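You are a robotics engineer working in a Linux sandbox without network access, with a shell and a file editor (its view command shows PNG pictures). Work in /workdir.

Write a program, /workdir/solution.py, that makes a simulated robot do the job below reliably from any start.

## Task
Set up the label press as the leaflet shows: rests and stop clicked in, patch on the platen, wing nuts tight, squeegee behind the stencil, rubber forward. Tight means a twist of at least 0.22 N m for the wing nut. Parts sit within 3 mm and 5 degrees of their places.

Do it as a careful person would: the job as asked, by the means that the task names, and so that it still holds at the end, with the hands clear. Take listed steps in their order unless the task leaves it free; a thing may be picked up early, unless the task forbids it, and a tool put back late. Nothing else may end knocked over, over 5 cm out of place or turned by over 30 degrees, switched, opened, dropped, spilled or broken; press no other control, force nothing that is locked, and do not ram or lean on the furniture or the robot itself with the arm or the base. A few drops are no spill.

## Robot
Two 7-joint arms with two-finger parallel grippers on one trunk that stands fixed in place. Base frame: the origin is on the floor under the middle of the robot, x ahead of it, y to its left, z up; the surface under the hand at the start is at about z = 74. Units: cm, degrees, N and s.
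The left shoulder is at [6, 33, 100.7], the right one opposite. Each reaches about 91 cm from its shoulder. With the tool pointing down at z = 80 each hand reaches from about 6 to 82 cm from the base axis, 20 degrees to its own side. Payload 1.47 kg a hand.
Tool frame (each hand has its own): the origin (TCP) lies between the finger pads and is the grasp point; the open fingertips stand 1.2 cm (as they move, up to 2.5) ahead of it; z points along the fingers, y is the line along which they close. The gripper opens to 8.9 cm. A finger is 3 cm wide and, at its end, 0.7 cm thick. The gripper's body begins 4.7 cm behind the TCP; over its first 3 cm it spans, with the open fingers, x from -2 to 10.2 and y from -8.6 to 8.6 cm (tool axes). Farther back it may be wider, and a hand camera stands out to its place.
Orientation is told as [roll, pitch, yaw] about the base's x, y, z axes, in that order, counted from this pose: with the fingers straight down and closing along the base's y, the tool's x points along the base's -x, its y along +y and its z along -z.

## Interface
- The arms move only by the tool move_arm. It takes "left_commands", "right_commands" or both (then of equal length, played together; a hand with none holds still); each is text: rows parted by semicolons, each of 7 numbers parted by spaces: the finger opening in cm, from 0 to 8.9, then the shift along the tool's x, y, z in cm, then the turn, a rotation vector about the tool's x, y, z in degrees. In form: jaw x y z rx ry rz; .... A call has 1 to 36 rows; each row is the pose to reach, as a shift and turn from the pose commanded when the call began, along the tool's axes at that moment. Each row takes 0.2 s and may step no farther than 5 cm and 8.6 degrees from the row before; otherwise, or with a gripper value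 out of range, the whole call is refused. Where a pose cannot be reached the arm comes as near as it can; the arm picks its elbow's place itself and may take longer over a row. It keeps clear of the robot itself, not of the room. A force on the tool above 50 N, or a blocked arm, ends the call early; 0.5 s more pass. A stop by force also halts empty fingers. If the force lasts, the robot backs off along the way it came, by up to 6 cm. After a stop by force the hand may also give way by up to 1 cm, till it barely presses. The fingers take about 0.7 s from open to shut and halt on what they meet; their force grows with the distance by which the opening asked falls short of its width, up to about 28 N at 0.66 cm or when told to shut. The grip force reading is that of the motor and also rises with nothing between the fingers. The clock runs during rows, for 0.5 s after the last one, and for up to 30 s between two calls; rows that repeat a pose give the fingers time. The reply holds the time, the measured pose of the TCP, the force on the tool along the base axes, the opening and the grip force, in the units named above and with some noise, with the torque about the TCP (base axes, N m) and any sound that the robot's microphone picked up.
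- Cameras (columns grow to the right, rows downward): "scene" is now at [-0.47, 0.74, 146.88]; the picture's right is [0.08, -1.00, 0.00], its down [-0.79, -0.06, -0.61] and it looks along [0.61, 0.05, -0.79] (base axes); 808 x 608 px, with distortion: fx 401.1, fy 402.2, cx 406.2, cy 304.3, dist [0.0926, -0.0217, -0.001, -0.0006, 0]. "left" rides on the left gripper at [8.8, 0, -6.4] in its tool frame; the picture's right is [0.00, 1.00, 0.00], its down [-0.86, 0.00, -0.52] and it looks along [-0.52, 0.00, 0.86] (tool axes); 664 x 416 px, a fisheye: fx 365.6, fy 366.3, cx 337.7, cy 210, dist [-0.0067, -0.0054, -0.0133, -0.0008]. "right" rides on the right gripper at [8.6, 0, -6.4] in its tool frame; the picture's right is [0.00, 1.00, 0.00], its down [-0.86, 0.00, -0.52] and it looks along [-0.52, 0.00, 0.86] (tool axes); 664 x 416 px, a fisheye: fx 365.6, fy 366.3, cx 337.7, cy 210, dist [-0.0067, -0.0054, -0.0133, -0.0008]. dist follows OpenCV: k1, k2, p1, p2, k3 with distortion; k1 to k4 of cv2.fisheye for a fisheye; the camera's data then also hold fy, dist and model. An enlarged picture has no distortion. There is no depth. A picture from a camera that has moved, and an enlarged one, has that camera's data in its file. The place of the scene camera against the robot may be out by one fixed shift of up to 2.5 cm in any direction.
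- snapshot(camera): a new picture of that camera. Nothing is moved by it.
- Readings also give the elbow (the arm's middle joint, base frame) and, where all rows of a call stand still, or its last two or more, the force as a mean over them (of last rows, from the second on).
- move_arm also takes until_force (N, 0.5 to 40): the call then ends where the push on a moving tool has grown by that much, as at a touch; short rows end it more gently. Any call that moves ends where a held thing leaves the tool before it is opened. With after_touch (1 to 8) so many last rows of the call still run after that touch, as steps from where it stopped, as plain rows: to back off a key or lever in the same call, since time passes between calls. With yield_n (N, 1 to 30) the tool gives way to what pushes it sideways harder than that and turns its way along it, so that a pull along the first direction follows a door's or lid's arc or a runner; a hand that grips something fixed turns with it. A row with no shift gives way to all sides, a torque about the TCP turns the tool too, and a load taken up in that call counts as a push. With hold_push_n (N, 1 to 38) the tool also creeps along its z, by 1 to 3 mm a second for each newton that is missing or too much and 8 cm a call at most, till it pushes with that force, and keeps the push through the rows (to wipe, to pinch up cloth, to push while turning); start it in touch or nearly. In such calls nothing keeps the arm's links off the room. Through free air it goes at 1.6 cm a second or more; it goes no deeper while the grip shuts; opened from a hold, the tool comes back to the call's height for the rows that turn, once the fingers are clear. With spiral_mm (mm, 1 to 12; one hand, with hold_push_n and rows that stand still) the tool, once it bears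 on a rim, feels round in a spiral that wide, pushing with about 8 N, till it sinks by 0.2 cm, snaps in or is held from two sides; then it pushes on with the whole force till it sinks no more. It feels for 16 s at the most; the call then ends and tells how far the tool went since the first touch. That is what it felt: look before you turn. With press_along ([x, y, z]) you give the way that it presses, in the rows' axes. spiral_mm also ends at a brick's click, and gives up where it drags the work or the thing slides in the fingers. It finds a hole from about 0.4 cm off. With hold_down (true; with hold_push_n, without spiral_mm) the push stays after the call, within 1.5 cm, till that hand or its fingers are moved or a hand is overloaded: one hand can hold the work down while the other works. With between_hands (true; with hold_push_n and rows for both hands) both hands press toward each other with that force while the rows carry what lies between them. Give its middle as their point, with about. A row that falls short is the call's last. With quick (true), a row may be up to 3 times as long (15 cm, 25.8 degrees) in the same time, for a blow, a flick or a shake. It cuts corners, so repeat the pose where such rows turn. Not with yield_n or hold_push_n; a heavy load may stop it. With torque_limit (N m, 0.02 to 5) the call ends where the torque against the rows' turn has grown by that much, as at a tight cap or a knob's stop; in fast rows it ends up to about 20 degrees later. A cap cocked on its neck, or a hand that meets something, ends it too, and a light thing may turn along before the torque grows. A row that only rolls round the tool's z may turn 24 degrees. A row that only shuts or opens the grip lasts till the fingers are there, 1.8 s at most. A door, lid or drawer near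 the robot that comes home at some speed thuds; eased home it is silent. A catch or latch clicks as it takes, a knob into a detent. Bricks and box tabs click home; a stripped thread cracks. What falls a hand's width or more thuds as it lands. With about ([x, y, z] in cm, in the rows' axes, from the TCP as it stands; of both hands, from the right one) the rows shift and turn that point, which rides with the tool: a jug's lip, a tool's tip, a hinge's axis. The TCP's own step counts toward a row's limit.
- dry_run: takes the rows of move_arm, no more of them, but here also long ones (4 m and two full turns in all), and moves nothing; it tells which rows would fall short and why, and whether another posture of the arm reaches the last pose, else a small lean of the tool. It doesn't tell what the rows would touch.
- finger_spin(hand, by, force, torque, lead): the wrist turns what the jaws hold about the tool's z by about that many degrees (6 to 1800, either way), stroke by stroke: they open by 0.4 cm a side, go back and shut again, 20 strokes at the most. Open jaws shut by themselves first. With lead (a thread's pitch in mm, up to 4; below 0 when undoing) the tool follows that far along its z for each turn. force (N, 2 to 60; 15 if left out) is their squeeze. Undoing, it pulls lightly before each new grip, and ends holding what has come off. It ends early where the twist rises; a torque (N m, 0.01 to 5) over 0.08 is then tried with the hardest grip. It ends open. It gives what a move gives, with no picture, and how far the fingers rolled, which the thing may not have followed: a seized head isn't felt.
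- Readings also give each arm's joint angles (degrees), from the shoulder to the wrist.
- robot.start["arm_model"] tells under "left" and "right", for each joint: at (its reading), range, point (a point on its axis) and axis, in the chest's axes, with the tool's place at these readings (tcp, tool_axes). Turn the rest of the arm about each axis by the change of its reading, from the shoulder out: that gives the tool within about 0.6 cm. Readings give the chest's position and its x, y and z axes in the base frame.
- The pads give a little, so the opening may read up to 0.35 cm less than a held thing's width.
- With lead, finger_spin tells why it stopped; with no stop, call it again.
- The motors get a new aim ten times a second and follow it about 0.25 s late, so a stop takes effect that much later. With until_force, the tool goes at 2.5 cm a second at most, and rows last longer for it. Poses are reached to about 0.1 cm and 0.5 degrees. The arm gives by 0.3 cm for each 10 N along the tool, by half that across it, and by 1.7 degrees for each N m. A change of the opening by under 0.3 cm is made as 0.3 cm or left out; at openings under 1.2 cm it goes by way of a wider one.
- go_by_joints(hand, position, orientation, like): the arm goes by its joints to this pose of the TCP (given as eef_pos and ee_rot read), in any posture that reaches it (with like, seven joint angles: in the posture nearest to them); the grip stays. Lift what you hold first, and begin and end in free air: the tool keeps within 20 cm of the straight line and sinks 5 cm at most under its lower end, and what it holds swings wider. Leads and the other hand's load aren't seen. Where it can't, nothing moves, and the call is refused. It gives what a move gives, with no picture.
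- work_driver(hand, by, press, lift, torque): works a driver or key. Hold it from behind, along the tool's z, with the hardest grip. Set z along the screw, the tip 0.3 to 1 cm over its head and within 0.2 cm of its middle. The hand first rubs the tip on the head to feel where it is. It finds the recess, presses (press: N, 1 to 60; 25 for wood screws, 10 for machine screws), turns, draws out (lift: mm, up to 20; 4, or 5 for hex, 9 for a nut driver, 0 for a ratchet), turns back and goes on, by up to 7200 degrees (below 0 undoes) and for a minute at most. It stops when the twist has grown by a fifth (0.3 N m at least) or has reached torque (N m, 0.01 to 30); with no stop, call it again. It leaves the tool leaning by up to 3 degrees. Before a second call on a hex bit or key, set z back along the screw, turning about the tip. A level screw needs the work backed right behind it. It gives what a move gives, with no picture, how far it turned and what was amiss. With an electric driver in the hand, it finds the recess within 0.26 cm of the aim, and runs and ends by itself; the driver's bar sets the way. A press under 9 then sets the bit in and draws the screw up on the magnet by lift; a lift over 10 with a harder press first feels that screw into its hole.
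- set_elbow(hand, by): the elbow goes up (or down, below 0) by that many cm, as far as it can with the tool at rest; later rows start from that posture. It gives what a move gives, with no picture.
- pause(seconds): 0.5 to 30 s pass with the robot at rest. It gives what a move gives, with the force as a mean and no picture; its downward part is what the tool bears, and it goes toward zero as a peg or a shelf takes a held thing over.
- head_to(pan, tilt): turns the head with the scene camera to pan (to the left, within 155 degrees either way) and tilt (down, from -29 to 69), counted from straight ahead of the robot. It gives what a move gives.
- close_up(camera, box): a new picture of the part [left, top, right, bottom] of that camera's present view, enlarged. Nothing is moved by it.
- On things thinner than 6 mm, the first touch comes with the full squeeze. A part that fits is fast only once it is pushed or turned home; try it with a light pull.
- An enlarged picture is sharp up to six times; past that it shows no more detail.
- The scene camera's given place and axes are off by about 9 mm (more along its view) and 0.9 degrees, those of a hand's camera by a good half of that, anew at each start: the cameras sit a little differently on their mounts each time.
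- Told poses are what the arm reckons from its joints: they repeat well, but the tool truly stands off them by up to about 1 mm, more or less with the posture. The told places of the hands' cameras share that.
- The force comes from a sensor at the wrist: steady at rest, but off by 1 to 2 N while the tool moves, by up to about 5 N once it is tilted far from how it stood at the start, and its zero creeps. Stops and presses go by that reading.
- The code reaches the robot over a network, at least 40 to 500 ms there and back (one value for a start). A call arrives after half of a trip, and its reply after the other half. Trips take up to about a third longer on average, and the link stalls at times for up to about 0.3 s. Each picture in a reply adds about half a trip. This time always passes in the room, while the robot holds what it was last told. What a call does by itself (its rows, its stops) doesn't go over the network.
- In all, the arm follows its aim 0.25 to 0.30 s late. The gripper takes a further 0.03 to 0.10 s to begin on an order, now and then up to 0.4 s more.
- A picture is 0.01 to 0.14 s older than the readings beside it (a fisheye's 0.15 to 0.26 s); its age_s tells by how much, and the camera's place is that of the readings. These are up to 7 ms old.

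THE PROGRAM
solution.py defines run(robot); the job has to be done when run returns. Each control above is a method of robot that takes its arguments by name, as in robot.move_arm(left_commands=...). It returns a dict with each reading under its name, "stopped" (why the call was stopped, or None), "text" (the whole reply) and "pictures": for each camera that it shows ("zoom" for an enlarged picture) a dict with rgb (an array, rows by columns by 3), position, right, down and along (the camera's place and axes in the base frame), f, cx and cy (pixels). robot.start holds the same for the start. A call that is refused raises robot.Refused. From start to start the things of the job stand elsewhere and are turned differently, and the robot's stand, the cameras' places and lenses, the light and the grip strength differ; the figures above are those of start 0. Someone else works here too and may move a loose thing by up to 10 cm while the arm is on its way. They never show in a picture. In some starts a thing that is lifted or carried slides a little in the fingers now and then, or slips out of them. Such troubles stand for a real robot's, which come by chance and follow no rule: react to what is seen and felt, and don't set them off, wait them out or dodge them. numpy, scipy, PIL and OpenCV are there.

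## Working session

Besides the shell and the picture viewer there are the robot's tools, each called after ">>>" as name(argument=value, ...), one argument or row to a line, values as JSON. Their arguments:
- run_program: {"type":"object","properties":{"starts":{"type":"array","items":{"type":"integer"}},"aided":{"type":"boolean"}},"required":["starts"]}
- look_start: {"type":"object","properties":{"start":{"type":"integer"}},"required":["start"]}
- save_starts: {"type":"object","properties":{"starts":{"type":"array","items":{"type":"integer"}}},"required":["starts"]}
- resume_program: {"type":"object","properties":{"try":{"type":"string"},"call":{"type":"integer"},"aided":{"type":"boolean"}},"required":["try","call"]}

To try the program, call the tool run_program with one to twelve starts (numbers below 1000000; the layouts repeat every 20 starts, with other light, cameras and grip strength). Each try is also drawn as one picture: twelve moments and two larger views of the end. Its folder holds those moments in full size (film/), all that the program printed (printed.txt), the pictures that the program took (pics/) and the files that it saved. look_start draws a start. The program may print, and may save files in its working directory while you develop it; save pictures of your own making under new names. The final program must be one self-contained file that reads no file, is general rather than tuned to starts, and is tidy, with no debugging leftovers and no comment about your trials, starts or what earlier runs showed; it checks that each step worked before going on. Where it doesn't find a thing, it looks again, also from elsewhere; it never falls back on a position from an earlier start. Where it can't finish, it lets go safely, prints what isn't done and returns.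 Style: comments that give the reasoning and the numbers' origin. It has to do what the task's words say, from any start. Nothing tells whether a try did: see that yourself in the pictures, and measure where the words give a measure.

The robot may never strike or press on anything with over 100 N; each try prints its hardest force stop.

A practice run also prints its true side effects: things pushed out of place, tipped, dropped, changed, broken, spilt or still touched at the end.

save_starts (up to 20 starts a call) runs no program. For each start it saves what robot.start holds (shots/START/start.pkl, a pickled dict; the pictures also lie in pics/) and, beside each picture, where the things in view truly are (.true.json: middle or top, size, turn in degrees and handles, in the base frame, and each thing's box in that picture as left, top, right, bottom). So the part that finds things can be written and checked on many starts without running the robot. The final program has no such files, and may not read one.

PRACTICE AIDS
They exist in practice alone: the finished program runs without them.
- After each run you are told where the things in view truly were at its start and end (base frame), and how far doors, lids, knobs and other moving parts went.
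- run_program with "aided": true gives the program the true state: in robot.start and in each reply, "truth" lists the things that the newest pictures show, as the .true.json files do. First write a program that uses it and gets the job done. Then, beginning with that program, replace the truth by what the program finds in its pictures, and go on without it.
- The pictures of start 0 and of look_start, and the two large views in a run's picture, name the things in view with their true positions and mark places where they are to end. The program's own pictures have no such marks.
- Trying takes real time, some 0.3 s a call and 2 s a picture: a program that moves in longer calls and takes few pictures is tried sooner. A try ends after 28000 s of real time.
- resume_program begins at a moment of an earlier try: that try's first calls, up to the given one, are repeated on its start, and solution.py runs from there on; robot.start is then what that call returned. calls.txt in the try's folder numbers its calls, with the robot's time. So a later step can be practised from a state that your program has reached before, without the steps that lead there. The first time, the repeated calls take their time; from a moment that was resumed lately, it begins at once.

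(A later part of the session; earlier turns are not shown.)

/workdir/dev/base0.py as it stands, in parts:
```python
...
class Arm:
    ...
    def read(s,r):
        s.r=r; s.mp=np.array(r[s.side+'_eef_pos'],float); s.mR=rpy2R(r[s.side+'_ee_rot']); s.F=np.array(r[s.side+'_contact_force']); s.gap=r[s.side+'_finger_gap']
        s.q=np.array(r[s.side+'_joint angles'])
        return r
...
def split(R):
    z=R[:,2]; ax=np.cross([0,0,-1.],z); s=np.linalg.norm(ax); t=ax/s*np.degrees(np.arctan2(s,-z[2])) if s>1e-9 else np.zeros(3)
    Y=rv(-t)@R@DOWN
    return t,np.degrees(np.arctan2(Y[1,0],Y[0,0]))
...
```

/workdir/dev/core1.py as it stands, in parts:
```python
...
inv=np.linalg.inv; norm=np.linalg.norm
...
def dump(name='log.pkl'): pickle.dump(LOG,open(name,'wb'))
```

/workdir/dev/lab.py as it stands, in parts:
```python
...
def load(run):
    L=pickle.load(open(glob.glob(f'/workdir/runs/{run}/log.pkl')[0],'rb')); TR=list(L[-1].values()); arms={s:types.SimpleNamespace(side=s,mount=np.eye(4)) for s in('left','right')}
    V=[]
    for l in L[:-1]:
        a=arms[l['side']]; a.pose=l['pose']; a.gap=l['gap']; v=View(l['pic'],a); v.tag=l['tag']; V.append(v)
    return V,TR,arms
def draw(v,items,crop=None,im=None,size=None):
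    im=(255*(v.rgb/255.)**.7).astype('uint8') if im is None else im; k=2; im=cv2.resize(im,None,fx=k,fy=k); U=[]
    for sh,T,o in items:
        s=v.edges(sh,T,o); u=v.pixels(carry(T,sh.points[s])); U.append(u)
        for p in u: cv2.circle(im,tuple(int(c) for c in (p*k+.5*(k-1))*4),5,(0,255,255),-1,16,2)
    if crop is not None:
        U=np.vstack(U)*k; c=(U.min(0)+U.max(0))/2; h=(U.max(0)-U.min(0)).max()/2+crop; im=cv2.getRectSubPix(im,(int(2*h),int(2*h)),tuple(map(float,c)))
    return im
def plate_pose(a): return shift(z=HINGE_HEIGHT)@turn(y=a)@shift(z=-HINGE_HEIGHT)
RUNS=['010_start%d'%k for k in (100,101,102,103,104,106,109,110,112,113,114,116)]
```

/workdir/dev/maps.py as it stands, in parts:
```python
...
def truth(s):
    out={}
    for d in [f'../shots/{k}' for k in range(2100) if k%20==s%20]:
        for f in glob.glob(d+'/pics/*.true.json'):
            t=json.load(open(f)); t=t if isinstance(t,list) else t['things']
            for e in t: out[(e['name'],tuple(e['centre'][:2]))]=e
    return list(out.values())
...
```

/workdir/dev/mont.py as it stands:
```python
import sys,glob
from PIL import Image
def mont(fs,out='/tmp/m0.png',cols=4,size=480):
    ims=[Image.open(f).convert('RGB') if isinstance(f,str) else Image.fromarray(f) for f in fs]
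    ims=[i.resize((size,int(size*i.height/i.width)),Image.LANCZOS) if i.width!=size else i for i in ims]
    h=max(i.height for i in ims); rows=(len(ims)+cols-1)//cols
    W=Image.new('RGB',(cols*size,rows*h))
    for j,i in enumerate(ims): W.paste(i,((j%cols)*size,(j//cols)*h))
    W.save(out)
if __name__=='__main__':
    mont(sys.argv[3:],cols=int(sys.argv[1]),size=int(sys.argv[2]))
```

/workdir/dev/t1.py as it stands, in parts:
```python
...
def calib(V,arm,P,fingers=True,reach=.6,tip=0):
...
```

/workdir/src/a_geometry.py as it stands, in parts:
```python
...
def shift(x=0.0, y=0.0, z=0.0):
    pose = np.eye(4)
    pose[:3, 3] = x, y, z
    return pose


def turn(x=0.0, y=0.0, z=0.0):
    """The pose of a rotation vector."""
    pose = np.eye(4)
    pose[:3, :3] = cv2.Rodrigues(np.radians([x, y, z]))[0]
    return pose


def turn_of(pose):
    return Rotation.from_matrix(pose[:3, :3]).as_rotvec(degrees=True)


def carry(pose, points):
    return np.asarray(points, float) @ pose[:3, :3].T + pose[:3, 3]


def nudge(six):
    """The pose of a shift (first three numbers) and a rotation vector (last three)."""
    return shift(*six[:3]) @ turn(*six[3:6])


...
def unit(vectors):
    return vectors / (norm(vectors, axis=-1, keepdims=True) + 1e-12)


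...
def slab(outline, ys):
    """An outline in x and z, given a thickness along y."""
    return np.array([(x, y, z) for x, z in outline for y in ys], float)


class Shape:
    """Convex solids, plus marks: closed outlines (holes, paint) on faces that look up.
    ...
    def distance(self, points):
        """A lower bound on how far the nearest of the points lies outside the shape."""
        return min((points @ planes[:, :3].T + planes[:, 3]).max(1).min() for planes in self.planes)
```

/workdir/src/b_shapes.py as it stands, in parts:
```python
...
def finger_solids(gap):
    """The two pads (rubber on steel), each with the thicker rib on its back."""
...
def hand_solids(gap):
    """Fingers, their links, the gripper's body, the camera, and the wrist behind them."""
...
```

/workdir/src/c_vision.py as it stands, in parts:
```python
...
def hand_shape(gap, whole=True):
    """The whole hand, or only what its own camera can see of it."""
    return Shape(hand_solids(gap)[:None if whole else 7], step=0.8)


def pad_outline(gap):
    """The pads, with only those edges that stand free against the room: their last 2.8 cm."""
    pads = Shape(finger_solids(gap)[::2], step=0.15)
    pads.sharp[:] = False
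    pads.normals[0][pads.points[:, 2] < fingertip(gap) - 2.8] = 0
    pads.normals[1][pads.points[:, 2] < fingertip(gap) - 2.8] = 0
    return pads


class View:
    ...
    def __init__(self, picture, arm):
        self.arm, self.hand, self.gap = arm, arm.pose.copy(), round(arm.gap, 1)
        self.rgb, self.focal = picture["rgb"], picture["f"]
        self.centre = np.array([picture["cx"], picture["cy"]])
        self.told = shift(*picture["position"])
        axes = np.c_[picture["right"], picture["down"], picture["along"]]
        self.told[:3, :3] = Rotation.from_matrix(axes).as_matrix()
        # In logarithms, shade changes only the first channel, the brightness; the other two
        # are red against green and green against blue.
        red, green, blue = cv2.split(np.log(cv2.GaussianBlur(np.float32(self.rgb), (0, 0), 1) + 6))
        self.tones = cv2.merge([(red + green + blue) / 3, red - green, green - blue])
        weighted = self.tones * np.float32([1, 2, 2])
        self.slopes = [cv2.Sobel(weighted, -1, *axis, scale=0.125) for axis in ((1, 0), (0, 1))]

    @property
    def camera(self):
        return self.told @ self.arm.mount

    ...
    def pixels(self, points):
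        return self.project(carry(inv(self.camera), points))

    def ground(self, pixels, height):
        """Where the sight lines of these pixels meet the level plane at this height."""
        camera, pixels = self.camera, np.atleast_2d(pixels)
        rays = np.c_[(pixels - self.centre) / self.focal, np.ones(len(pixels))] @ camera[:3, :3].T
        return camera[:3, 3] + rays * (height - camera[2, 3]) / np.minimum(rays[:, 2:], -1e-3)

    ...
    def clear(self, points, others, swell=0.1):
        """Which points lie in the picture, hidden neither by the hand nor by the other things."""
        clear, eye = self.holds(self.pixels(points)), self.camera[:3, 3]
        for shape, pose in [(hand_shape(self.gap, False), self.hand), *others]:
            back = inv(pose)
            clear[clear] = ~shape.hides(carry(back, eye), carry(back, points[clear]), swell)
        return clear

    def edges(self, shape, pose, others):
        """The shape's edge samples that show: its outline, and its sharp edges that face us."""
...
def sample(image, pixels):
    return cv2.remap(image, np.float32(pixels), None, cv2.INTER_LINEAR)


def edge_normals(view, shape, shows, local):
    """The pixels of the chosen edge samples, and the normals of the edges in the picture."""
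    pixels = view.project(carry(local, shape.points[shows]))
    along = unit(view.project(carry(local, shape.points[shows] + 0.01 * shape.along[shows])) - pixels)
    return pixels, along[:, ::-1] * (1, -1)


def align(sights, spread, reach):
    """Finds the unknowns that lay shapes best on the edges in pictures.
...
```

```bash
cd /workdir/src; python3 - <<'E'
s=open('c_vision.py').read()
s=s.replace("pads = Shape(finger_solids(gap)[::2], step=0.15)","pads = Shape([pad - (0, 0, 0.1) for pad in finger_solids(gap)[::2]], step=0.15)")
open('c_vision.py','w').write(s)
E
cd ../dev; cat > prep.py <<'E'
from t1 import *
from maps import truth
KIND={'white platen':'platen','black patch':'patch','orange spacer':'spacer','violet label screen':'screen','clamp bar':'bar','label squeegee':'squeegee','red screen rest':'rest','yellow side stop':'stop','wing nut':'nut','stop holder':'holder','patch rest':'patch rest'}
def true_pose(e):
    k=KIND[e['name']]; c=e['centre']
    if e['tilt']>45:
        if k=='nut': return shift(*c)@turn(z=e['yaw'])@turn(x=90)@turn(z=90)@shift(z=-1.15)
        return shift(*c)@turn(z=e['yaw'])@turn(y=90)@shift(z=-1.85)
    return shift(*c[:2],e['foot_top_z'][0])@turn(z=e['yaw']-90)
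def ready(run):
    V,TR,arms=load(run); f=f'/tmp/cal_{run}.pkl'
    try: C=pickle.load(open(f,'rb'))
    except Exception:
        piv=[e for e in TR if 'pivot' in e][0]['pivot']; C={}
        for s,a in arms.items(): P,q=calib(V,a,shift(piv[0],piv[1],74)); C[s]=(a.mount,P)
        pickle.dump(C,open(f,'wb'))
    for s,a in arms.items(): a.mount,a.press=C[s]
    T={(e['name'],round(e['centre'][0]),round(e['centre'][1])):e for e in truth(int(run.split('start')[1]))+TR}
    things=[(KIND[e['name']],true_pose(e)) for e in T.values() if e['name'] in KIND]
    leaf=[shift(*e['centre'][:2],74)@turn(z=e['yaw']+90)@shift(x=-9.65) for e in T.values() if 'leaf' in e['name']]
    return V,things,arms,(leaf[0] if leaf else None)
def mask(v,solid,T,er=1):
    m=np.zeros(v.rgb.shape[:2],np.uint8); cv2.fillConvexPoly(m,cv2.convexHull(np.int32(v.pixels(carry(T,solid))*8)),1,8,3)
    return cv2.erode(m,np.ones((2*er+1,2*er+1),np.uint8))>0
if __name__=='__main__':
    D={}
    for run in ['009_start17']+RUNS:
        V,things,arms,leaf=ready(run)
        for s,a in arms.items():
            ref=[]
            for v in V:
                if v.arm is not a or v.tag=='press': continue
                hm=np.zeros(v.rgb.shape[:2],bool)
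                for so in hand_solids(8.9)[:7]: hm|=cv2.dilate(np.uint8(mask(v,so,v.hand,0)),np.ones((9,9)))>0
                tm=mask(v,box((30,62),45,(74,74.01)),np.eye(4))&~hm&~mask(v,PRESS.solids[0],a.press) if v.tag=='survey' else None
                if tm is not None:
                    t=np.median(v.tones[tm],0); ref.append(t)
                    D.setdefault('table',[]).append((run,s,v.tag,v.tones[tm][::200]-t))
                    bm=mask(v,box((-23,-6),12,(1.8,1.81)),a.press)&~hm
                    if bm.sum()>500: D.setdefault('board',[]).append((run,s,v.tag,v.tones[bm][::50]-t))
                    if leaf is not None:
                        bm=mask(v,LEAFLET.solids[0],leaf,3)&~hm
                        if bm.sum()>500: D.setdefault('leaf',[]).append((run,s,v.tag,v.tones[bm][::200]-t))
                t=np.mean(ref,0)
                for k,T in things:
                    c=carry(T,SHAPES[k].middle)[None]
                    if not v.clear(c,[],1.5)[0] or norm(c-v.camera[:3,3])>55 or k=='patch rest': continue
                    for nm,i in {'squeegee':[('rubber',0),('handle',1)],'screen':[('mesh',0),('frame',1)],'platen':[('platen',0),('rib',1)],'nut':[('nut',0),('nut',1)]}.get(k,[(k,0)]):
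                        m=mask(v,SHAPES[k].solids[i],T)&~hm
                        if nm=='rubber': m&=~mask(v,SHAPES[k].solids[1],T,0)
                        if nm=='mesh':
                            for so in SHAPES[k].solids[1:]: m&=~mask(v,so,T,0)
                        if m.sum()>10: x=v.tones[m]-t; D.setdefault(nm,[]).append((run,s,v.tag,x[::max(1,len(x)//60)]))
            print(run,s,np.mean(ref,0),np.std(ref,0))
    pickle.dump(D,open('/tmp/colours.pkl','wb'))
    for k,l in D.items():
        med=np.array([np.median(x[3],0) for x in l]); print(k.ljust(8),len(l),'min',med.min(0),'p10',np.percentile(med,10,0),'med',np.median(med,0),'p90',np.percentile(med,90,0),'max',med.max(0))
E
python3 prep.py
```

```text
009_start17 left [4.64 0.14 0.17] [0.07 0.   0.01]
009_start17 right [4.66 0.15 0.18] [0.02 0.   0.01]
010_start100 left [4.74 0.13 0.2 ] [0.06 0.01 0.01]
010_start100 right [4.86 0.14 0.21] [0.04 0.01 0.  ]
010_start101 left [4.66 0.15 0.25] [0.05 0.01 0.  ]
010_start101 right [4.62 0.14 0.24] [0.02 0.   0.  ]
010_start102 left [4.6  0.17 0.24] [0.08 0.01 0.01]
010_start102 right [4.55 0.19 0.27] [0.07 0.   0.01]
010_start103 left [4.73 0.13 0.23] [0.06 0.01 0.01]
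010_start103 right [4.67 0.12 0.24] [0.05 0.   0.01]
010_start104 left [4.68 0.18 0.25] [0.01 0.01 0.01]
010_start104 right [4.62 0.18 0.26] [0.03 0.   0.  ]
010_start106 left [4.77 0.12 0.21] [0.04 0.01 0.01]
010_start106 right [4.79 0.15 0.24] [0.05 0.   0.  ]
010_start109 left [4.73 0.12 0.21] [0.07 0.01 0.01]
010_start109 right [4.64 0.09 0.21] [0.09 0.   0.  ]
010_start110 left [4.6  0.12 0.23] [0.06 0.01 0.  ]
010_start110 right [4.57 0.14 0.21] [0.12 0.   0.01]
010_start112 left [4.65 0.17 0.22] [0.03 0.   0.01]
010_start112 right [4.72 0.19 0.23] [0.03 0.   0.  ]
010_start113 left [4.58 0.12 0.23] [0.02 0.01 0.01]
010_start113 right [4.61 0.2  0.29] [0.04 0.   0.01]
010_start114 left [4.52 0.16 0.26] [0.03 0.01 0.01]
010_start114 right [4.65 0.15 0.25] [0.01 0.   0.  ]
010_start116 left [4.69 0.13 0.2 ] [0.13 0.01 0.01]
010_start116 right [4.63 0.13 0.19] [0.05 0.   0.  ]
table    78 min [-0.02 -0.01 -0.01] p10 [-0.01 -0.   -0.  ] med [-0. -0. -0.] p90 [0.01 0.   0.  ] max [0.02 0.   0.  ]
board    78 min [-0.08 -0.02  0.06] p10 [ 0.02 -0.01  0.1 ] med [0.16 0.01 0.12] p90 [0.28 0.01 0.14] max [0.44 0.03 0.16]
leaf     78 min [ 0.32 -0.14 -0.18] p10 [ 0.47 -0.14 -0.16] med [ 0.57 -0.13 -0.15] p90 [ 0.66 -0.12 -0.14] max [ 0.74 -0.1  -0.13]
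platen   50 min [ 0.06 -0.21 -0.16] p10 [ 0.13 -0.19 -0.16] med [ 0.48 -0.17 -0.14] p90 [ 0.73 -0.15 -0.11] max [ 0.76 -0.15 -0.1 ]
rib      50 min [-0.75 -0.91 -0.1 ] p10 [-0.57 -0.87 -0.03] med [-0.24 -0.61  0.06] p90 [ 0.16 -0.4   0.15] max [ 0.47 -0.27  0.17]
mesh     40 min [-0.53 -0.11 -0.73] p10 [-0.43 -0.08 -0.72] med [-0.21 -0.07 -0.67] p90 [-0.07 -0.06 -0.63] max [-0.01 -0.05 -0.6 ]
frame    40 min [-0.42  0.01  0.12] p10 [-0.25  0.02  0.2 ] med [-0.03  0.04  0.23] p90 [0.08 0.05 0.25] max [0.17 0.08 0.26]
bar      51 min [-0.03 -0.29 -0.25] p10 [ 0.06 -0.24 -0.22] med [ 0.42 -0.17 -0.19] p90 [ 0.85 -0.14 -0.14] max [ 1.01 -0.12 -0.13]
spacer   126 min [-0.59 -0.43 -0.38] p10 [-0.4   0.34  0.35] med [-0.03  0.4   0.57] p90 [0.22 0.42 0.69] max [0.38 0.44 0.75]
rubber   58 min [-0.75 -1.13  0.11] p10 [-0.49 -1.08  0.16] med [-0.17 -0.95  0.26] p90 [ 0.02 -0.7   0.3 ] max [ 0.14 -0.61  0.31]
handle   58 min [-0.76  0.11 -0.01] p10 [-0.48  0.13  0.02] med [-0.15  0.18  0.13] p90 [0.02 0.22 0.18] max [0.14 0.23 0.2 ]
patch    59 min [-1.31 -0.25 -0.23] p10 [-0.94 -0.21 -0.22] med [-0.81 -0.18 -0.21] p90 [-0.57 -0.18 -0.19] max [-0.41 -0.16 -0.17]
rest     152 min [-0.94  0.62 -0.11] p10 [-0.67  0.69 -0.06] med [-0.36  0.79  0.  ] p90 [-0.15  0.84  0.05] max [0.03 0.89 0.1 ]
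stop     66 min [-0.73 -0.03  0.75] p10 [-0.61  0.02  0.99] med [-0.12  0.03  1.09] p90 [0.05 0.05 1.2 ] max [0.16 0.08 1.26]
nut      352 min [-1.35 -0.19  0.03] p10 [-0.82 -0.01  0.57] med [-0.51  0.06  0.79] p90 [-0.03  0.16  0.92] max [0.84 0.3  1.21]
holder   79 min [-0.51  0.02  0.17] p10 [-0.39  0.06  0.21] med [-0.1   0.07  0.25] p90 [0.06 0.09 0.26] max [0.2  0.11 0.3 ]
```

```bash
cd /workdir
cd src; cat > d_finding.py <<'E'


# ---------------------------------------------------------------------------------------------
# Finding things by their colours
# ---------------------------------------------------------------------------------------------

# Red against green and green against blue, counted from the table's own colour, which takes the
# colour cast of light and camera out; then the least brightness, counted likewise.
TINTS = {
    "red": (0.75, 0.0, -9), "orange": (0.40, 0.55, -9), "yellow": (0.06, 0.80, -9),
    "green": (-0.85, 0.22, -9), "violet": (-0.07, -0.67, -9), "blue": (-0.50, -0.45, -9),
    "grey": (-0.18, -0.18, -9), "paper": (-0.14, -0.16, 0.15), "pine": (0.05, 0.24, -9),
    "brown": (0.18, 0.13, -9),
}

UPRIGHT = np.eye(4)


class Kind:
    """A sort of thing: its shape, its solids' tints (the first is the one to look for), and the
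    ways it can rest on a level surface, each with the turn after which it looks the same."""

    def __init__(self, shape, tints, restings):
        self.shape, self.tints, self.restings = shape, tints, restings


def on_its_side(radius, middle):
    return shift(z=radius) @ turn(y=90) @ shift(z=-middle)


IN_HOLDER = shift(z=0.8)
ON_PATCH_REST = shift(z=1.6)
KINDS = {
    "rest": Kind(SHAPES["rest"], ["red", None], [(IN_HOLDER, 0), (on_its_side(0.9, 2.4), 360)]),
    "stop": Kind(SHAPES["stop"], ["yellow", None], [(IN_HOLDER, 0), (on_its_side(0.8, 3.2), 360)]),
    "platen": Kind(SHAPES["platen"], ["grey", "green", "green"], [(UPRIGHT, 180)]),
    "patch": Kind(SHAPES["patch"], ["grey"], [(ON_PATCH_REST, 180), (UPRIGHT, 180)]),
    "spacer": Kind(SHAPES["spacer"], ["orange"], [(UPRIGHT, 0)]),
    "screen": Kind(SHAPES["screen"], ["violet"] + 4 * ["pine"], [(UPRIGHT, 360)]),
    "bar": Kind(SHAPES["bar"], ["grey"], [(UPRIGHT, 180)]),
    "nut": Kind(SHAPES["nut"], 3 * ["yellow"], [(UPRIGHT, 180), (on_its_side(0.9, 1.15), 360)]),
    "squeegee": Kind(SHAPES["squeegee"], ["green", "brown"], [(UPRIGHT, 360)]),
    "holder": Kind(SHAPES["holder"], ["pine"], [(UPRIGHT, 180)]),
}


def likeness(view, tint):
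    """From -1 to 1 for each pixel: whether it has this tint more than the table's."""
    if tint not in view.maps:
        tones = view.tones - view.arm.table_tones
        colour = np.float32(TINTS[tint][:2])
        part = tones[..., 1:] @ colour / (colour @ colour)
        astray = np.abs(tones[..., 1:] @ (unit(colour)[::-1] * np.float32([1, -1])))
        allowed = 0.05 + 0.2 * norm(colour) * np.clip(part, 0.7, 1.5)
        view.maps[tint] = np.float32(np.clip(np.minimum.reduce([
            5 * (part - 0.5), 5 * (2.1 - part), 4 * (1 - astray / allowed),
            10 * (tones[..., 0] - TINTS[tint][2])]), -1, 1))
    return view.maps[tint]


def fill(canvas, corners, value):
    cv2.fillConvexPoly(canvas, cv2.convexHull(np.int32(np.clip(corners, -4e3, 4e3) * 8)), value, 8, 3)


def open_pixels(view, covers):
    """1 where the picture shows neither the hand nor one of the covering things, else 0."""
    mask = np.ones(view.rgb.shape[:2], np.float32)
    for shape, pose in [(hand_shape(view.gap, False), view.hand), *covers]:
        for solid in shape.solids:
            fill(mask, view.pixels(carry(pose, solid)), 0)
    return cv2.erode(mask, np.ones((5, 5)))


class Chart:
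    """A square of the picture, redrawn on a level plane, in which to slide a thing's image."""

    def __init__(self, view, kind, centre, span, mask):
        self.kind, self.centre, self.eye = kind, np.array(centre), view.camera[:3, 3]
        self.cell = kind.shape.radius / 24
        self.half, self.span = 36, int(span / self.cell)
        steps = np.arange(-self.half - self.span, self.half + self.span + 1) * self.cell
        pixels = view.pixels(self.centre + np.stack(np.meshgrid(steps, steps, [0.0]), -1)[:, :, 0])
        self.maps = {tint: sample(likeness(view, tint) * mask, pixels)
                     for tint in kind.tints if tint}

    def slide(self, pose):
        """The best agreement, from -1 to 1, and the shifted pose that has it: half is for the
        right tints inside the thing's image, half for the absence of its main tint around it."""
        labels = np.zeros((2 * self.half + 1,) * 2, np.uint8)
        solids = [carry(pose, solid) for solid in self.kind.shape.solids]
        names = list(self.maps) + [None]
        for index in np.argsort([solid[:, 2].max() for solid in solids]):
            rays = solids[index] - self.eye
            flat = self.eye + rays * (self.centre[2] - self.eye[2]) / np.minimum(rays[:, 2:], -1)
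            fill(labels, (flat - self.centre)[:, :2] / self.cell + self.half,
                 names.index(self.kind.tints[index]) + 1)
        around = (cv2.dilate(labels, np.ones((7, 7))) > 0) & (labels == 0)
        areas = [(labels == index + 1).sum() + 1e-6 for index in range(len(self.maps))]
        total = 0
        for index, tinted in enumerate(self.maps.values()):
            weights = (labels == index + 1) / np.sqrt(areas[index]) / np.sqrt(areas).sum()
            weights -= (index == 0) * around / max(around.sum(), 1)
            total += cv2.matchTemplate(tinted, np.float32(weights / 2), cv2.TM_CCORR)
        _, score, _, place = cv2.minMaxLoc(total)
        return score, shift(*(np.array(place) - self.span) * self.cell) @ pose


def settle(view, shape, pose, others, reach):
    """Fits a thing that rests on a level surface to the edges: (pose, share of edges found)."""
    middle = shift(*carry(pose, shape.middle))

    def moved(step):
        return middle @ nudge([step[0], step[1], 0, 0, 0, step[2]]) @ inv(middle) @ pose

    step, share = align([(view, shape, lambda step: inv(view.camera) @ moved(step), others)],
                        [reach, reach, 5], reach)
    return moved(step), share


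def match(view, kind, place, span, mask, others, yaws=None):
    """The best fit of a kind near a place on a level surface: (score from 0 to 1, pose)."""
    step = 15 if kind.shape.radius < 4 else 6
    fits = []
    for resting, period in kind.restings:
        middle = carry(resting, kind.shape.solids[0].mean(0))
        chart = Chart(view, kind, np.add(place, (0, 0, middle[2])), span, mask)
        centred = shift(*-middle[:2]) @ resting
        tried = sorted((chart.slide(shift(*place) @ turn(z=yaw) @ centred)
                        for yaw in (np.arange(0, period or 1, step) if yaws is None else yaws)),
                       key=lambda fit: -fit[0])
        # Colour alone may not tell a thing's front from its back, so the edges judge both.
        facing = [(pose[:3, :3] * tried[0][1][:3, :3]).sum() > 1 for _, pose in tried]
        fits += [(resting, *tried[0])] + [(resting, *fit) for fit, same in zip(tried, facing)
                                          if not same][:1]
    best = max(0.4, max(score for _, score, _ in fits) - 0.12)
    results = [(0.0, None)]
    for _, score, pose in fits:
        if score >= best:
            pose, share = settle(view, kind.shape, pose, others, 0.06 + kind.shape.radius / 30)
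            results.append((agreement(view, kind, pose, mask, share), pose))
    return max(results, key=lambda result: result[0])


def agreement(view, kind, pose, mask, share):
    """How well a thing at this pose explains the picture: mostly its colours, partly its edges."""
    chart = Chart(view, kind, carry(pose, kind.shape.solids[0].mean(0)), 0, mask)
    return 0.7 * chart.slide(pose)[0] + 0.3 * share


def blobs(view, kind, height, mask):
    """The places, at this height, of patches of the kind's main tint that are large enough."""
    tinted = np.uint8(likeness(view, kind.tints[0]) * mask > 0)
    tinted = cv2.morphologyEx(tinted, cv2.MORPH_OPEN, np.ones((3, 3)))
    _, _, stats, middles = cv2.connectedComponentsWithStats(tinted)
    size = np.sort(np.ptp(kind.shape.solids[0], axis=0))
    for area, middle in zip(stats[1:, cv2.CC_STAT_AREA], middles[1:]):
        place = view.ground(middle, height)[0]
        depth = carry(inv(view.camera), place)[2]
        if 0.2 < area * (depth / view.focal) ** 2 / (size[1] * size[2]) < 8:
            yield place
E
python3 - <<'E'
s=open('c_vision.py').read()
s=s.replace("        self.slopes = [cv2.Sobel(weighted, -1, *axis, scale=0.125) for axis in ((1, 0), (0, 1))]\n","        self.slopes = [cv2.Sobel(weighted, -1, *axis, scale=0.125) for axis in ((1, 0), (0, 1))]\n        self.maps = {}\n")
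open('c_vision.py','w').write(s)
E
cd ../dev; cat > t4.py <<'E'
from prep import *
def tones(V,a):
    g=np.stack(np.meshgrid(np.arange(30,60,1.),np.arange(-45,45,1.),[74.]),-1).reshape(-1,3); out=[]
    for v in V:
        if v.arm is a and v.tag=='survey': out.append(sample(v.tones,v.pixels(g[v.clear(g,[])])[None])[0])
    a.table_tones=np.median(np.vstack(out),0)
def err(k,T,things):
    c=carry(T,SHAPES[k].middle); o=[(norm(carry(U,SHAPES[k].middle)-c),U) for kk,U in things if kk==k]; d,U=min(o,key=lambda x:x[0])
    a=norm(turn_of(inv(U)@T)); a2=norm(turn_of(inv(U)@T@turn(z=180)))
    if k in('rest','stop','spacer'): a=np.degrees(np.arccos(np.clip(U[:3,2]@T[:3,2],-1,1)))
    elif k not in('screen','squeegee'): a=min(a,a2)
    return d,a
if __name__=='__main__':
  ST={}
  for run in (['009_start17']+RUNS)[int(sys.argv[1]):int(sys.argv[2])]:
    V,things,arms,leaf=ready(run); t=time.time()
    for a in arms.values(): tones(V,a)
    for iv,v in enumerate(V):
        if v.tag=='press' or run.startswith('009') and v.tag!='survey': continue
        cov=[(PRESS,v.arm.press),(PLATE,v.arm.press@plate_pose(70))]+([(LEAFLET,leaf)] if leaf is not None else [])
        m=open_pixels(v,cov)
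        for k,K in KINDS.items():
            for p in blobs(v,K,75,m):
                if not(15<p[0]<90 and abs(p[1])<70) or norm(p-v.camera[:3,3])>58: continue
                sc,T=match(v,K,(*p[:2],74),1+.5*K.shape.radius,m,cov[:2])
                if T is None: continue
                d,a=err(k,T,things); ST.setdefault(k,[]).append((sc,d,a,v.tag=='survey',run,iv,p[:2]))
    print(run,round(time.time()-t,1),flush=True)
  pickle.dump(ST,open('/tmp/st.pkl','wb'))
  for k,l in ST.items():
    for sv in (True,False):
        g=[x for x in l if x[3]==sv and x[1]<.7 and x[2]<12]; b=sorted([x for x in l if x[3]==sv and not(x[1]<.7 and x[2]<12)],key=lambda x:-x[0])
        if g: print(k.ljust(8),'S' if sv else 'C',len(g),'score',np.percentile([x[0] for x in g],[0,10,50]),'d',np.percentile([x[1] for x in g],[50,90,100]),'a',np.percentile([x[2] for x in g],[50,100]).round(1),'bad',len(b),[(round(x[0],2),round(float(x[1]),1),int(x[2]),x[4][-3:],x[5]) for x in b[:4]])
E
time python3 t4.py 0 13
```

```text
009_start17 10.0
010_start100 14.7
010_start101 18.2
010_start102 15.9
010_start103 13.6
010_start104 19.4
010_start106 17.4
010_start109 14.7
010_start110 18.4
010_start112 19.5
010_start113 11.9
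010_start114 10.9
010_start116 12.9
rest     S 65 score [0.56 0.72 0.77] d [0.13 0.29 0.32] a [0. 5.] bad 32 [(np.float64(0.8), 3.5, 90, '113', 13), (np.float64(0.79), 3.6, 90, '113', 13), (np.float64(0.79), 3.5, 90, '104', 14), (np.float64(0.79), 3.3, 90, '114', 13)]
rest     C 61 score [0.52 0.77 0.83] d [0.1  0.27 0.51] a [0. 0.] bad 28 [(np.float64(0.66), 3.9, 90, '114', 11), (np.float64(0.65), 3.7, 90, '114', 11), (np.float64(0.64), 4.9, 90, '104', 9), (np.float64(0.64), 4.1, 90, '112', 12)]
stop     S 45 score [0.65 0.7  0.76] d [0.15 0.25 0.32] a [0. 0.] bad 105 [(np.float64(0.71), 8.6, 0, '104', 2), (np.float64(0.7), 10.6, 0, '101', 2), (np.float64(0.67), 4.7, 90, '112', 0), (np.float64(0.67), 13.3, 0, '109', 2)]
stop     C 16 score [0.71 0.81 0.82] d [0.11 0.18 0.26] a [0. 0.] bad 107 [(np.float64(0.65), 5.7, 90, '113', 8), (np.float64(0.65), 0.7, 0, '102', 9), (np.float64(0.64), 0.9, 0, '116', 10), (np.float64(0.63), 6.1, 90, '104', 9)]
patch    S 16 score [0.67 0.84 0.87] d [0.13 0.15 0.2 ] a [0.2 1.2] bad 168 [(np.float64(0.91), 1.6, 0, '114', 1), (np.float64(0.9), 1.6, 0, '112', 1), (np.float64(0.9), 1.7, 0, '104', 1), (np.float64(0.9), 1.6, 0, '101', 2)]
patch    C 22 score [0.62 0.68 0.85] d [0.12 0.21 0.29] a [0.2 0.7] bad 44 [(np.float64(0.68), 73.6, 7, '101', 21), (np.float64(0.65), 1.8, 0, '104', 12), (np.float64(0.65), 65.3, 14, '110', 20), (np.float64(0.64), 69.1, 16, '103', 15)]
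spacer   S 85 score [0.55 0.73 0.79] d [0.11 0.23 0.34] a [0. 0.] bad 0 []
spacer   C 54 score [0.68 0.8  0.87] d [0.13 0.26 0.37] a [0. 0.] bad 0 []
nut      S 104 score [0.55 0.65 0.73] d [0.13 0.23 0.57] a [0.9 7.6] bad 57 [(np.float64(0.54), 13.6, 104, '116', 13), (np.float64(0.54), 12.1, 111, '106', 14), (np.float64(0.54), 0.2, 14, '116', 2), (np.float64(0.53), 15.3, 102, '110', 2)]
nut      C 79 score [0.52 0.68 0.8 ] d [0.09 0.25 0.31] a [0.7 4.3] bad 48 [(np.float64(0.64), 22.0, 106, '113', 8), (np.float64(0.63), 12.6, 61, '104', 9), (np.float64(0.58), 14.2, 47, '101', 9), (np.float64(0.58), 20.8, 106, '113', 7)]
squeegee S 40 score [0.55 0.57 0.75] d [0.1  0.21 0.25] a [0.3 1.2] bad 0 []
squeegee C 12 score [0.51 0.57 0.7 ] d [0.07 0.19 0.32] a [0.2 1.8] bad 0 []
holder   S 49 score [0.54 0.63 0.7 ] d [0.13 0.28 0.32] a [0.3 0.8] bad 30 [(np.float64(0.61), 56.7, 52, '114', 15), (np.float64(0.6), 56.7, 52, '114', 13), (np.float64(0.59), 68.1, 5, '104', 15), (np.float64(0.59), 61.4, 0, '101', 15)]
holder   C 44 score [0.52 0.57 0.67] d [0.14 0.28 0.4 ] a [0.3 1. ] bad 18 [(np.float64(0.62), 0.7, 0, '114', 10), (np.float64(0.6), 49.7, 44, '109', 17), (np.float64(0.6), 56.7, 52, '114', 20), (np.float64(0.59), 55.5, 80, '110', 21)]
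platen   S 41 score [0.54 0.62 0.77] d [0.13 0.22 0.48] a [0.2 0.6] bad 20 [(np.float64(0.47), 0.9, 0, '109', 10), (np.float64(0.47), 3.1, 0, '102', 14), (np.float64(0.46), 3.1, 0, 't17', 4), (np.float64(0.46), 3.2, 0, '112', 15)]
platen   C 15 score [0.53 0.56 0.7 ] d [0.17 0.28 0.3 ] a [0.3 0.7] bad 2 [(np.float64(0.43), 3.1, 0, '101', 21), (np.float64(0.33), 67.8, 35, '106', 7)]
bar      S 38 score [0.56 0.7  0.87] d [0.08 0.17 0.31] a [0.3 0.5] bad 73 [(np.float64(0.53), 48.3, 85, '112', 16), (np.float64(0.52), 60.1, 2, '114', 1), (np.float64(0.51), 14.6, 4, '102', 13), (np.float64(0.51), 61.0, 73, '114', 1)]
bar      C 13 score [0.5  0.59 0.74] d [0.06 0.11 0.14] a [0.3 0.5] bad 34 [(np.float64(0.47), 6.5, 1, '109', 18), (np.float64(0.46), 67.9, 1, '102', 7), (np.float64(0.46), 25.1, 15, '101', 21), (np.float64(0.45), 7.6, 8, '103', 15)]
real	3m26.703s
user	3m23.977s
sys	0m2.957s
```

```bash
cd /workdir/src; python3 - <<'E'
s=open('d_finding.py').read()
a=s.index('def likeness')
s=s[:a].rstrip('\n')+'''

# Of the press only the flat parts count here, and of the leaflet only its lowest fifth, so that
# their images keep their form as they slide over the table.
PRESS_KIND = Kind(Shape(PRESS.solids[:2] + [rod(1.05, BOARD_TOP, 1.9, *socket) for socket
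                                            in RED_SOCKETS + [YELLOW_SOCKET]], step=2),
                  ["board", "grey", "red", "red", "yellow"], [(UPRIGHT, 360)])
LEAFLET_KIND = Kind(Shape([slab([(0, 0), (0.3, 0), (3.9, 5), (3.7, 5.1)], (-21, 21)),
                           slab([(3.9, 5), (3.7, 5.1), (8.2, 11), (8, 11.1)], (-21, 21))], step=2),
                    ["paper", None], [(UPRIGHT, 360)])


def likeness(view, tint):
    """For each pixel, from -1 to 1, whether it has this tint; 0 where the view is masked."""
    if tint not in view.maps:
        tones = view.tones - view.arm.table_tones
        colour = np.float32(TINTS[tint][:2])
        part = tones[..., 1:] @ colour / (colour @ colour)
        astray = np.abs(tones[..., 1:] @ (unit(colour)[::-1] * np.float32([1, -1])))
        allowed = 0.05 + 0.2 * norm(colour) * np.clip(part, 0.7, 1.5)
        view.maps[tint] = view.mask * np.float32(np.clip(np.minimum.reduce([
            5 * (part - 0.5), 5 * (2.1 - part), 4 * (1 - astray / allowed),
            10 * (tones[..., 0] - TINTS[tint][2])]), -1, 1))
    return view.maps[tint]


class Chart:
    """A square of the picture, redrawn on a level plane, in which to slide a thing's image."""

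    def __init__(self, view, kind, pose, span):
        self.kind, self.eye = kind, view.camera[:3, 3]
        self.centre = carry(pose, kind.shape.solids[0].mean(0))
        self.cell = kind.shape.radius / 24
        self.half, self.span = 36, int(span / self.cell)
        steps = np.arange(-self.half - self.span, self.half + self.span + 1) * self.cell
        pixels = view.pixels(self.centre + np.stack(np.meshgrid(steps, steps, [0.0]), -1)[:, :, 0])
        self.maps = {tint: sample(likeness(view, tint), pixels) for tint in kind.tints if tint}
        self.mask = sample(view.mask, pixels)

    def weights(self, pose):
        """An image of weights for each tint: half of them ask for the right tints inside the
        thing's image, half for the absence of its main tint around it."""
        labels = np.zeros((2 * self.half + 1,) * 2, np.uint8)
        solids = [carry(pose, solid) for solid in self.kind.shape.solids]
        names = list(self.maps) + [None]
        for index in np.argsort([solid[:, 2].max() for solid in solids]):
            rays = solids[index] - self.eye
            flat = self.eye + rays * (self.centre[2] - self.eye[2]) / np.minimum(rays[:, 2:], -1)
            fill(labels, (flat - self.centre)[:, :2] / self.cell + self.half,
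                 names.index(self.kind.tints[index]) + 1)
        around = (cv2.dilate(labels, np.ones((7, 7))) > 0) & (labels == 0)
        inside = [labels == index + 1 for index in range(len(self.maps))]
        roots = np.sqrt([part.sum() + 1e-6 for part in inside])
        weights = [part / root / roots.sum() for part, root in zip(inside, roots)]
        weights[0] -= around / max(around.sum(), 1)
        return np.float32(weights) / 2

    def slide(self, pose):
        """The best agreement, from -1 to 1, and the shifted pose that has it."""
        total = sum(cv2.matchTemplate(tinted, weights, cv2.TM_CCORR)
                    for tinted, weights in zip(self.maps.values(), self.weights(pose)))
        _, score, _, place = cv2.minMaxLoc(total)
        return score, shift(*(np.array(place) - self.span) * self.cell) @ pose

    def seen(self, pose):
        """How much of the thing's image the picture shows."""
        inner = slice(self.span, self.span + 2 * self.half + 1)
        return (np.abs(self.weights(pose)) * self.mask[inner, inner]).sum()


def agreement(views, kind, pose):
    """How well a thing at this pose explains the colours, over all pictures that show it."""
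    charts = [Chart(view, kind, pose, kind.shape.radius / 12) for view in views
              if norm(view.camera[:3, 3] - pose[:3, 3]) < 65]
    return (sum(chart.slide(pose)[0] for chart in charts)
            / max(sum(chart.seen(pose) for chart in charts), 0.8))


def guesses(view, kind, pixel, level, span):
    """Poses in which a thing on this level would best match the colours near a pixel. Colour
    alone may not tell its front from its back, so the best of each facing is given."""
    for resting, period in kind.restings:
        middle = carry(resting, kind.shape.solids[0].mean(0))
        place = shift(*view.ground(pixel, level + middle[2])[0, :2], level)
        centred = shift(*-middle[:2]) @ resting
        chart = Chart(view, kind, place @ centred, span)
        fits = sorted((chart.slide(place @ turn(z=yaw) @ centred)
                       for yaw in range(0, period or 1, 15 if kind.shape.radius < 4 else 6)),
                      key=lambda fit: -fit[0])
        turned = [fit for fit in fits if (fit[1][:3, :3] * fits[0][1][:3, :3]).sum() < 0]
        yield from (pose for score, pose in fits[:1] + turned[:1]
                    if score > max(0.3, fits[0][0] - 0.15))


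def blobs(view, kind, level):
    """The middles of the patches of the kind's main tint that are of a plausible size."""
    tinted = cv2.morphologyEx(np.uint8(likeness(view, kind.tints[0]) > 0), cv2.MORPH_OPEN,
                              np.ones((3, 3)))
    _, _, stats, middles = cv2.connectedComponentsWithStats(tinted)
    size = np.sort(np.ptp(kind.shape.solids[0], axis=0))
    depths = carry(inv(view.camera), view.ground(middles, level + 1))[:, 2]
    areas = stats[:, cv2.CC_STAT_AREA] * (depths / view.focal) ** 2 / (size[1] * size[2])
    return middles[1:][((areas > 0.2) & (areas < 8) & (depths < 60))[1:]]


def settle(views, shape, pose, others, reach, free=(1, 1, 0, 0, 0, 5)):
    """Fits a pose to the edges, about the shape's middle and within the spread that free gives
    (shifts, then turns): (pose, share of its edges found)."""
    middle, free = shift(*carry(pose, shape.middle)), np.array(free, float)

    def moved(step):
        six = np.zeros(6)
        six[free > 0] = step
        return middle @ nudge(six) @ inv(middle) @ pose

    step, share = align([(view, shape, lambda step, back=inv(view.camera): back @ moved(step), others)
                         for view in views], free[free > 0], reach)
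    return moved(step), share


def rank(views, kind, poses, others, count=6):
    """Of guessed poses, the best few fitted to the edges: [(score up to 1, pose)], best first."""
    distinct, results = [], []
    for score, pose in sorted(((agreement(views, kind, pose), pose) for pose in poses),
                              key=lambda fit: -fit[0]):
        corners = carry(pose, kind.shape.corners)
        if score > 0.35 and all(np.abs(corners - other).max() > 0.4 + kind.shape.radius / 8
                                for other in distinct):
            distinct.append(corners)
            pose, share = settle(views, kind.shape, pose, others, 0.06 + kind.shape.radius / 30)
            results.append((0.7 * agreement(views, kind, pose) + 0.3 * share, pose))
            if len(results) == count:
                break
    return sorted(results, key=lambda result: -result[0])
'''
s=s.replace('''    "brown": (0.18, 0.13, -9),''','''    "brown": (0.18, 0.13, -9), "board": (0.01, 0.13, -9),''')
open('d_finding.py','w').write(s)
s=open('c_vision.py').read()
s=s.replace("        self.maps = {}\n","""        self.cover([])

    def cover(self, things):
        \"\"\"Masks the pixels of the hand and of these things, for the search by colour.\"\"\"
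        self.maps, self.mask = {}, np.ones(self.rgb.shape[:2], np.float32)
        for shape, pose in [(hand_shape(self.gap, False), self.hand), *things]:
            for solid in shape.solids:
                fill(self.mask, self.pixels(carry(pose, solid)), 0)
        self.mask = cv2.erode(self.mask, np.ones((5, 5)))
""").replace('''def edge_normals''','''def fill(canvas, corners, value):
    cv2.fillConvexPoly(canvas, cv2.convexHull(np.int32(np.clip(corners, -4e3, 4e3) * 8)), value, 8, 3)


def edge_normals''')
open('c_vision.py','w').write(s)
E
cd ../dev; sed -i "s/turn(z=e\['yaw'\]-90)$/turn(z=e['yaw']+(90 if k=='screen' else -90))/" prep.py; cat > t5.py <<'E'
from t4 import *
ST={}
for run in (['009_start17']+RUNS)[int(sys.argv[1]):int(sys.argv[2])]:
    V,things,arms,leaf=ready(run); t=time.time()
    for a in arms.values(): tones(V,a)
    S=[v for v in V if v.tag=='survey']; P=arms['left'].press
    for a in arms.values():
        m=a.mount; a.mount=np.eye(4); vs=[v for v in S if v.arm is a]
        r=rank(vs,PRESS_KIND,[p for v in vs for p in guesses(v,PRESS_KIND,v.pixels([48,5,75.8]),74,25)],[],3); a.mount=m
        print(' press',[(round(float(s),2),(inv(P)@T)[:2,3],turn_of(inv(P)@T)[2].round()) for s,T in r],end='')
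    r=rank(S,LEAFLET_KIND,[p for v in S for p in guesses(v,LEAFLET_KIND,v.pixels(carry(P,[10,0,2.5])),74,22)],[],3)
    T,q=settle(S,LEAFLET,r[0][1],[],1.)
    print(' leaf',[round(float(s),2) for s,T in r],(inv(leaf)@T)[:2,3],turn_of(inv(leaf)@T)[2].round(1),round(q,2),round(time.time()-t,1))
    for v in S: v.cover([(LEAFLET,T)])
    cov=[(PRESS,P),(PLATE,P@plate_pose(70))]; al=[]
    for k,K in KINDS.items():
        G=[p for v in S for b in blobs(v,K,74) for p in guesses(v,K,b,74,1+.5*K.shape.radius)]
        G=[p for p in G if 15<p[0,3]<90 and abs(p[1,3])<70 and PRESS.distance(carry(inv(P)@p,K.shape.middle[None]))>.5]
        r=rank(S,K,G,cov,8); n=sum(kk==k for kk,_ in things); got=[]
        for sc,T in r:
            d,a=err(k,T,things); good=d<.5 and a<10
            if good and any(norm(T[:3,3]-g)<3 for g in got): continue
            if good: got.append(T[:3,3])
            ST.setdefault(k,[]).append((round(float(sc),2),good,round(float(d),2),round(float(a)),run[-3:]))
        if len(got)<n: print('MISSING',k)
    print(run,round(time.time()-t,1),flush=True)
for k,l in ST.items():
    g=[x for x in l if x[1]]; b=sorted([x for x in l if not x[1]],key=lambda x:-x[0])
    print(k.ljust(8),len(g),'score',np.percentile([x[0] for x in g],[0,10,50]),'d',max(x[2] for x in g),'a',max(x[3] for x in g),'bad',[x[:1]+x[2:] for x in b[:5]])
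E
(python3 t5.py 0 6 > /tmp/a.txt &  python3 t5.py 6 13 > /tmp/b.txt; wait); cat /tmp/a.txt /tmp/b.txt
```

```text
 press [(0.62, array([ 0.07, -0.45]), np.float64(1.0))] press [(0.65, array([-0.19, -0.24]), np.float64(-0.0))] leaf [0.32] [18.2  23.33] 116.0 0.18 3.7
009_start17 20.3
 press [(0.66, array([-0.25, -0.07]), np.float64(0.0))] press [(0.69, array([-0.43, -0.09]), np.float64(-0.0))] leaf [0.55] [0.87 1.03] 179.1 0.47 3.4
010_start100 20.1
 press [(0.62, array([ 0.65, -0.11]), np.float64(1.0))] press [(0.6, array([-0.54, -0.95]), np.float64(0.0))] leaf [0.58, 0.43, 0.4] [ 0.78 -0.14] -179.8 0.44 3.4
010_start101 20.9
 press [(0.52, array([-0.66, -0.91]), np.float64(1.0))] press [(0.65, array([-0.82,  0.18]), np.float64(-0.0))] leaf [0.35, 0.34] [8.55 0.79] -171.1 0.35 3.3
010_start102 20.1
 press [(0.59, array([-0.33,  0.59]), np.float64(-0.0))] press [(0.56, array([ 0.02, -0.1 ]), np.float64(0.0))] leaf [0.59, 0.4, 0.37] [0.42 0.36] -179.3 0.42 2.9
010_start103 21.0
 press [(0.64, array([ 0.39, -0.85]), np.float64(1.0))] press [(0.62, array([-0.26, -0.45]), np.float64(0.0))] leaf [0.46, 0.26] [  0.3  -10.35] 179.7 0.39 3.5
MISSING spacer
010_start104 20.3
rest     12 score [0.71 0.72 0.75] d 0.27 a 2 bad [(0.73, 0.94, 179, 't17'), (0.43, 29.59, 0, '102'), (0.38, 1.75, 90, 't17'), (0.38, 3.35, 90, '100'), (0.38, 3.58, 90, '104')]
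stop     6 score [0.72 0.73 0.74] d 0.27 a 0 bad [(0.54, 13.56, 90, '101'), (0.54, 12.89, 90, '101'), (0.53, 12.06, 90, '102'), (0.52, 13.2, 90, '102'), (0.52, 12.52, 90, '102')]
platen   6 score [0.73 0.73 0.76] d 0.18 a 0 bad [(0.47, 3.14, 0, '102'), (0.47, 3.14, 0, '102'), (0.45, 3.1, 0, 't17'), (0.45, 3.2, 0, '101'), (0.45, 3.2, 0, '101')]
patch    6 score [0.84 0.84 0.86] d 0.17 a 0 bad [(0.77, 1.66, 1, 't17'), (0.77, 1.86, 1, '101'), (0.77, 1.86, 1, '101'), (0.76, 1.91, 0, '100'), (0.76, 1.91, 0, '100')]
spacer   11 score [0.76 0.79 0.81] d 0.13 a 0 bad [(0.34, 0.87, 0, '103')]
screen   6 score [0.83 0.83 0.83] d 0.13 a 1 bad [(0.78, 1.12, 180, '101'), (0.78, 1.0, 180, '102'), (0.77, 0.09, 180, 't17'), (0.77, 0.94, 180, '104'), (0.76, 0.08, 180, '100')]
bar      6 score [0.77 0.8  0.85] d 0.17 a 1 bad [(0.61, 64.38, 3, '102'), (0.55, 64.37, 0, '102'), (0.51, 20.11, 3, '102'), (0.49, 14.64, 5, '102'), (0.49, 20.3, 2, '102')]
nut      12 score [0.6  0.68 0.71] d 0.17 a 1 bad [(0.5, 0.53, 90, '100'), (0.5, 0.59, 90, '100'), (0.49, 0.55, 90, '100'), (0.49, 0.57, 90, '100'), (0.49, 0.53, 90, '101')]
squeegee 6 score [0.7  0.7  0.74] d 0.16 a 0 bad []
holder   6 score [0.66 0.68 0.7 ] d 0.21 a 1 bad [(0.64, 49.82, 86, '102'), (0.6, 72.2, 14, '100'), (0.6, 72.2, 14, '100'), (0.59, 61.39, 1, '101'), (0.59, 61.39, 1, '101')]
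 press [(0.61, array([-0.49, -0.26]), np.float64(0.0))] press [(0.66, array([0.65, 0.03]), np.float64(0.0))] leaf [0.57, 0.4] [ 28.35 -14.17] -83.2 0.2 3.8
010_start106 20.6
 press [(0.6, array([0.01, 0.07]), np.float64(0.0))] press [(0.61, array([-0.29, -0.25]), np.float64(-0.0))]Traceback (most recent call last):
  File "/workdir/dev/t5.py", line 12, in <module>
    T,q=settle(S,LEAFLET,r[0][1],[],1.)
                         ~^^^
IndexError: list index out of range
```

```bash
cd /workdir/src; python3 - <<'E'
s=open('d_finding.py').read()
s=s.replace('''        view.maps[tint] = view.mask * np.float32(np.clip(np.minimum.reduce([
            5 * (part - 0.5), 5 * (2.1 - part), 4 * (1 - astray / allowed),
            10 * (tones[..., 0] - TINTS[tint][2])]), -1, 1))
''','''        alike = np.float32(np.clip(np.minimum.reduce([
            5 * (part - 0.5), 5 * (2.1 - part), 4 * (1 - astray / allowed),
            10 * (tones[..., 0] - TINTS[tint][2])]), -1, 1))
        if tint == "paper":  # without specks, and with the leaflet's drawings filled in
            alike = cv2.morphologyEx(alike, cv2.MORPH_OPEN, np.ones((5, 5)))
            alike = cv2.morphologyEx(alike, cv2.MORPH_CLOSE, np.ones((41, 41)))
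        view.maps[tint] = view.mask * alike
''')
s=s.replace('["red", None]','["red", "grey"]').replace('["yellow", None]','["yellow", "grey"]')
open('d_finding.py','w').write(s)
E
cd ../dev; cat > t6.py <<'E'
from t4 import *
ims=[]
for run in (['009_start17']+RUNS):
    V,things,arms,leaf=ready(run); t=time.time()
    for a in arms.values(): tones(V,a)
    S=[v for v in V if v.tag=='survey']; P=arms['left'].press
    G=[p for v in S for p in guesses(v,LEAFLET_KIND,v.pixels(carry(P,[10,0,2.5])),74,22)]
    r=rank(S,LEAFLET_KIND,G,[],3)
    if not r: print(run,'none',len(G)); ims+=[S[0].rgb,np.uint8(127+127*likeness(S[0],'paper'))]; continue
    T,q=settle(S,LEAFLET,r[0][1],[],1.)
    print(run,' leaf',[round(float(s),2) for s,T in r],(inv(leaf)@r[0][1])[:2,3],(inv(leaf)@T)[:2,3],turn_of(inv(leaf)@T)[2].round(1),round(q,2),round(time.time()-t,1))
    if run[-3:] in('t17','102','109'): ims+=[draw(S[0],[(LEAFLET,leaf,[])]),np.uint8(127+127*likeness(S[0],'paper'))]
mont(ims[:6],cols=6,size=320)
E
python3 t6.py
```

```text
009_start17 none 7
010_start100  leaf [0.58, 0.5] [18.33 16.47] [18.32 15.6 ] 89.6 0.17 0.9
010_start101  leaf [0.55, 0.49, 0.48] [0.41 0.17] [0.4 0.2] 0.2 0.73 1.2
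010_start102  leaf [0.52, 0.5, 0.39] [0.12 0.47] [0.14 0.43] -0.3 0.56 1.2
010_start103  leaf [0.46] [20.35 17.11] [22.19 18.77] 83.9 0.24 0.9
010_start104  leaf [0.49, 0.44] [0.17 0.25] [ 0.18 -0.7 ] -0.4 0.67 0.8
010_start106  leaf [0.54, 0.53, 0.18] [ 28.17 -13.38] [ 28.35 -14.17] -83.2 0.2 1.0
010_start109  leaf [0.53, 0.52, 0.33] [ 0.83 -0.05] [ 0.88 -0.22] 179.9 0.43 1.0
010_start110  leaf [0.53, 0.42, 0.39] [-0.24  0.11] [0.11 0.01] -0.1 0.65 1.0
010_start112  leaf [0.44, 0.35, 0.32] [ 0.14 -0.25] [ 0.23 -0.33] -0.0 0.55 1.2
010_start113  leaf [0.41] [ 19.16 -11.73] [ 19.01 -11.49] -70.4 0.18 0.9
010_start114  leaf [0.52, 0.48, 0.38] [-0.44  0.07] [-0.05  0.3 ] 0.3 0.58 1.2
010_start116  leaf [0.38, 0.37] [ 20.84 -11.22] [ 22.11 -11.23] -72.4 0.2 1.0
```

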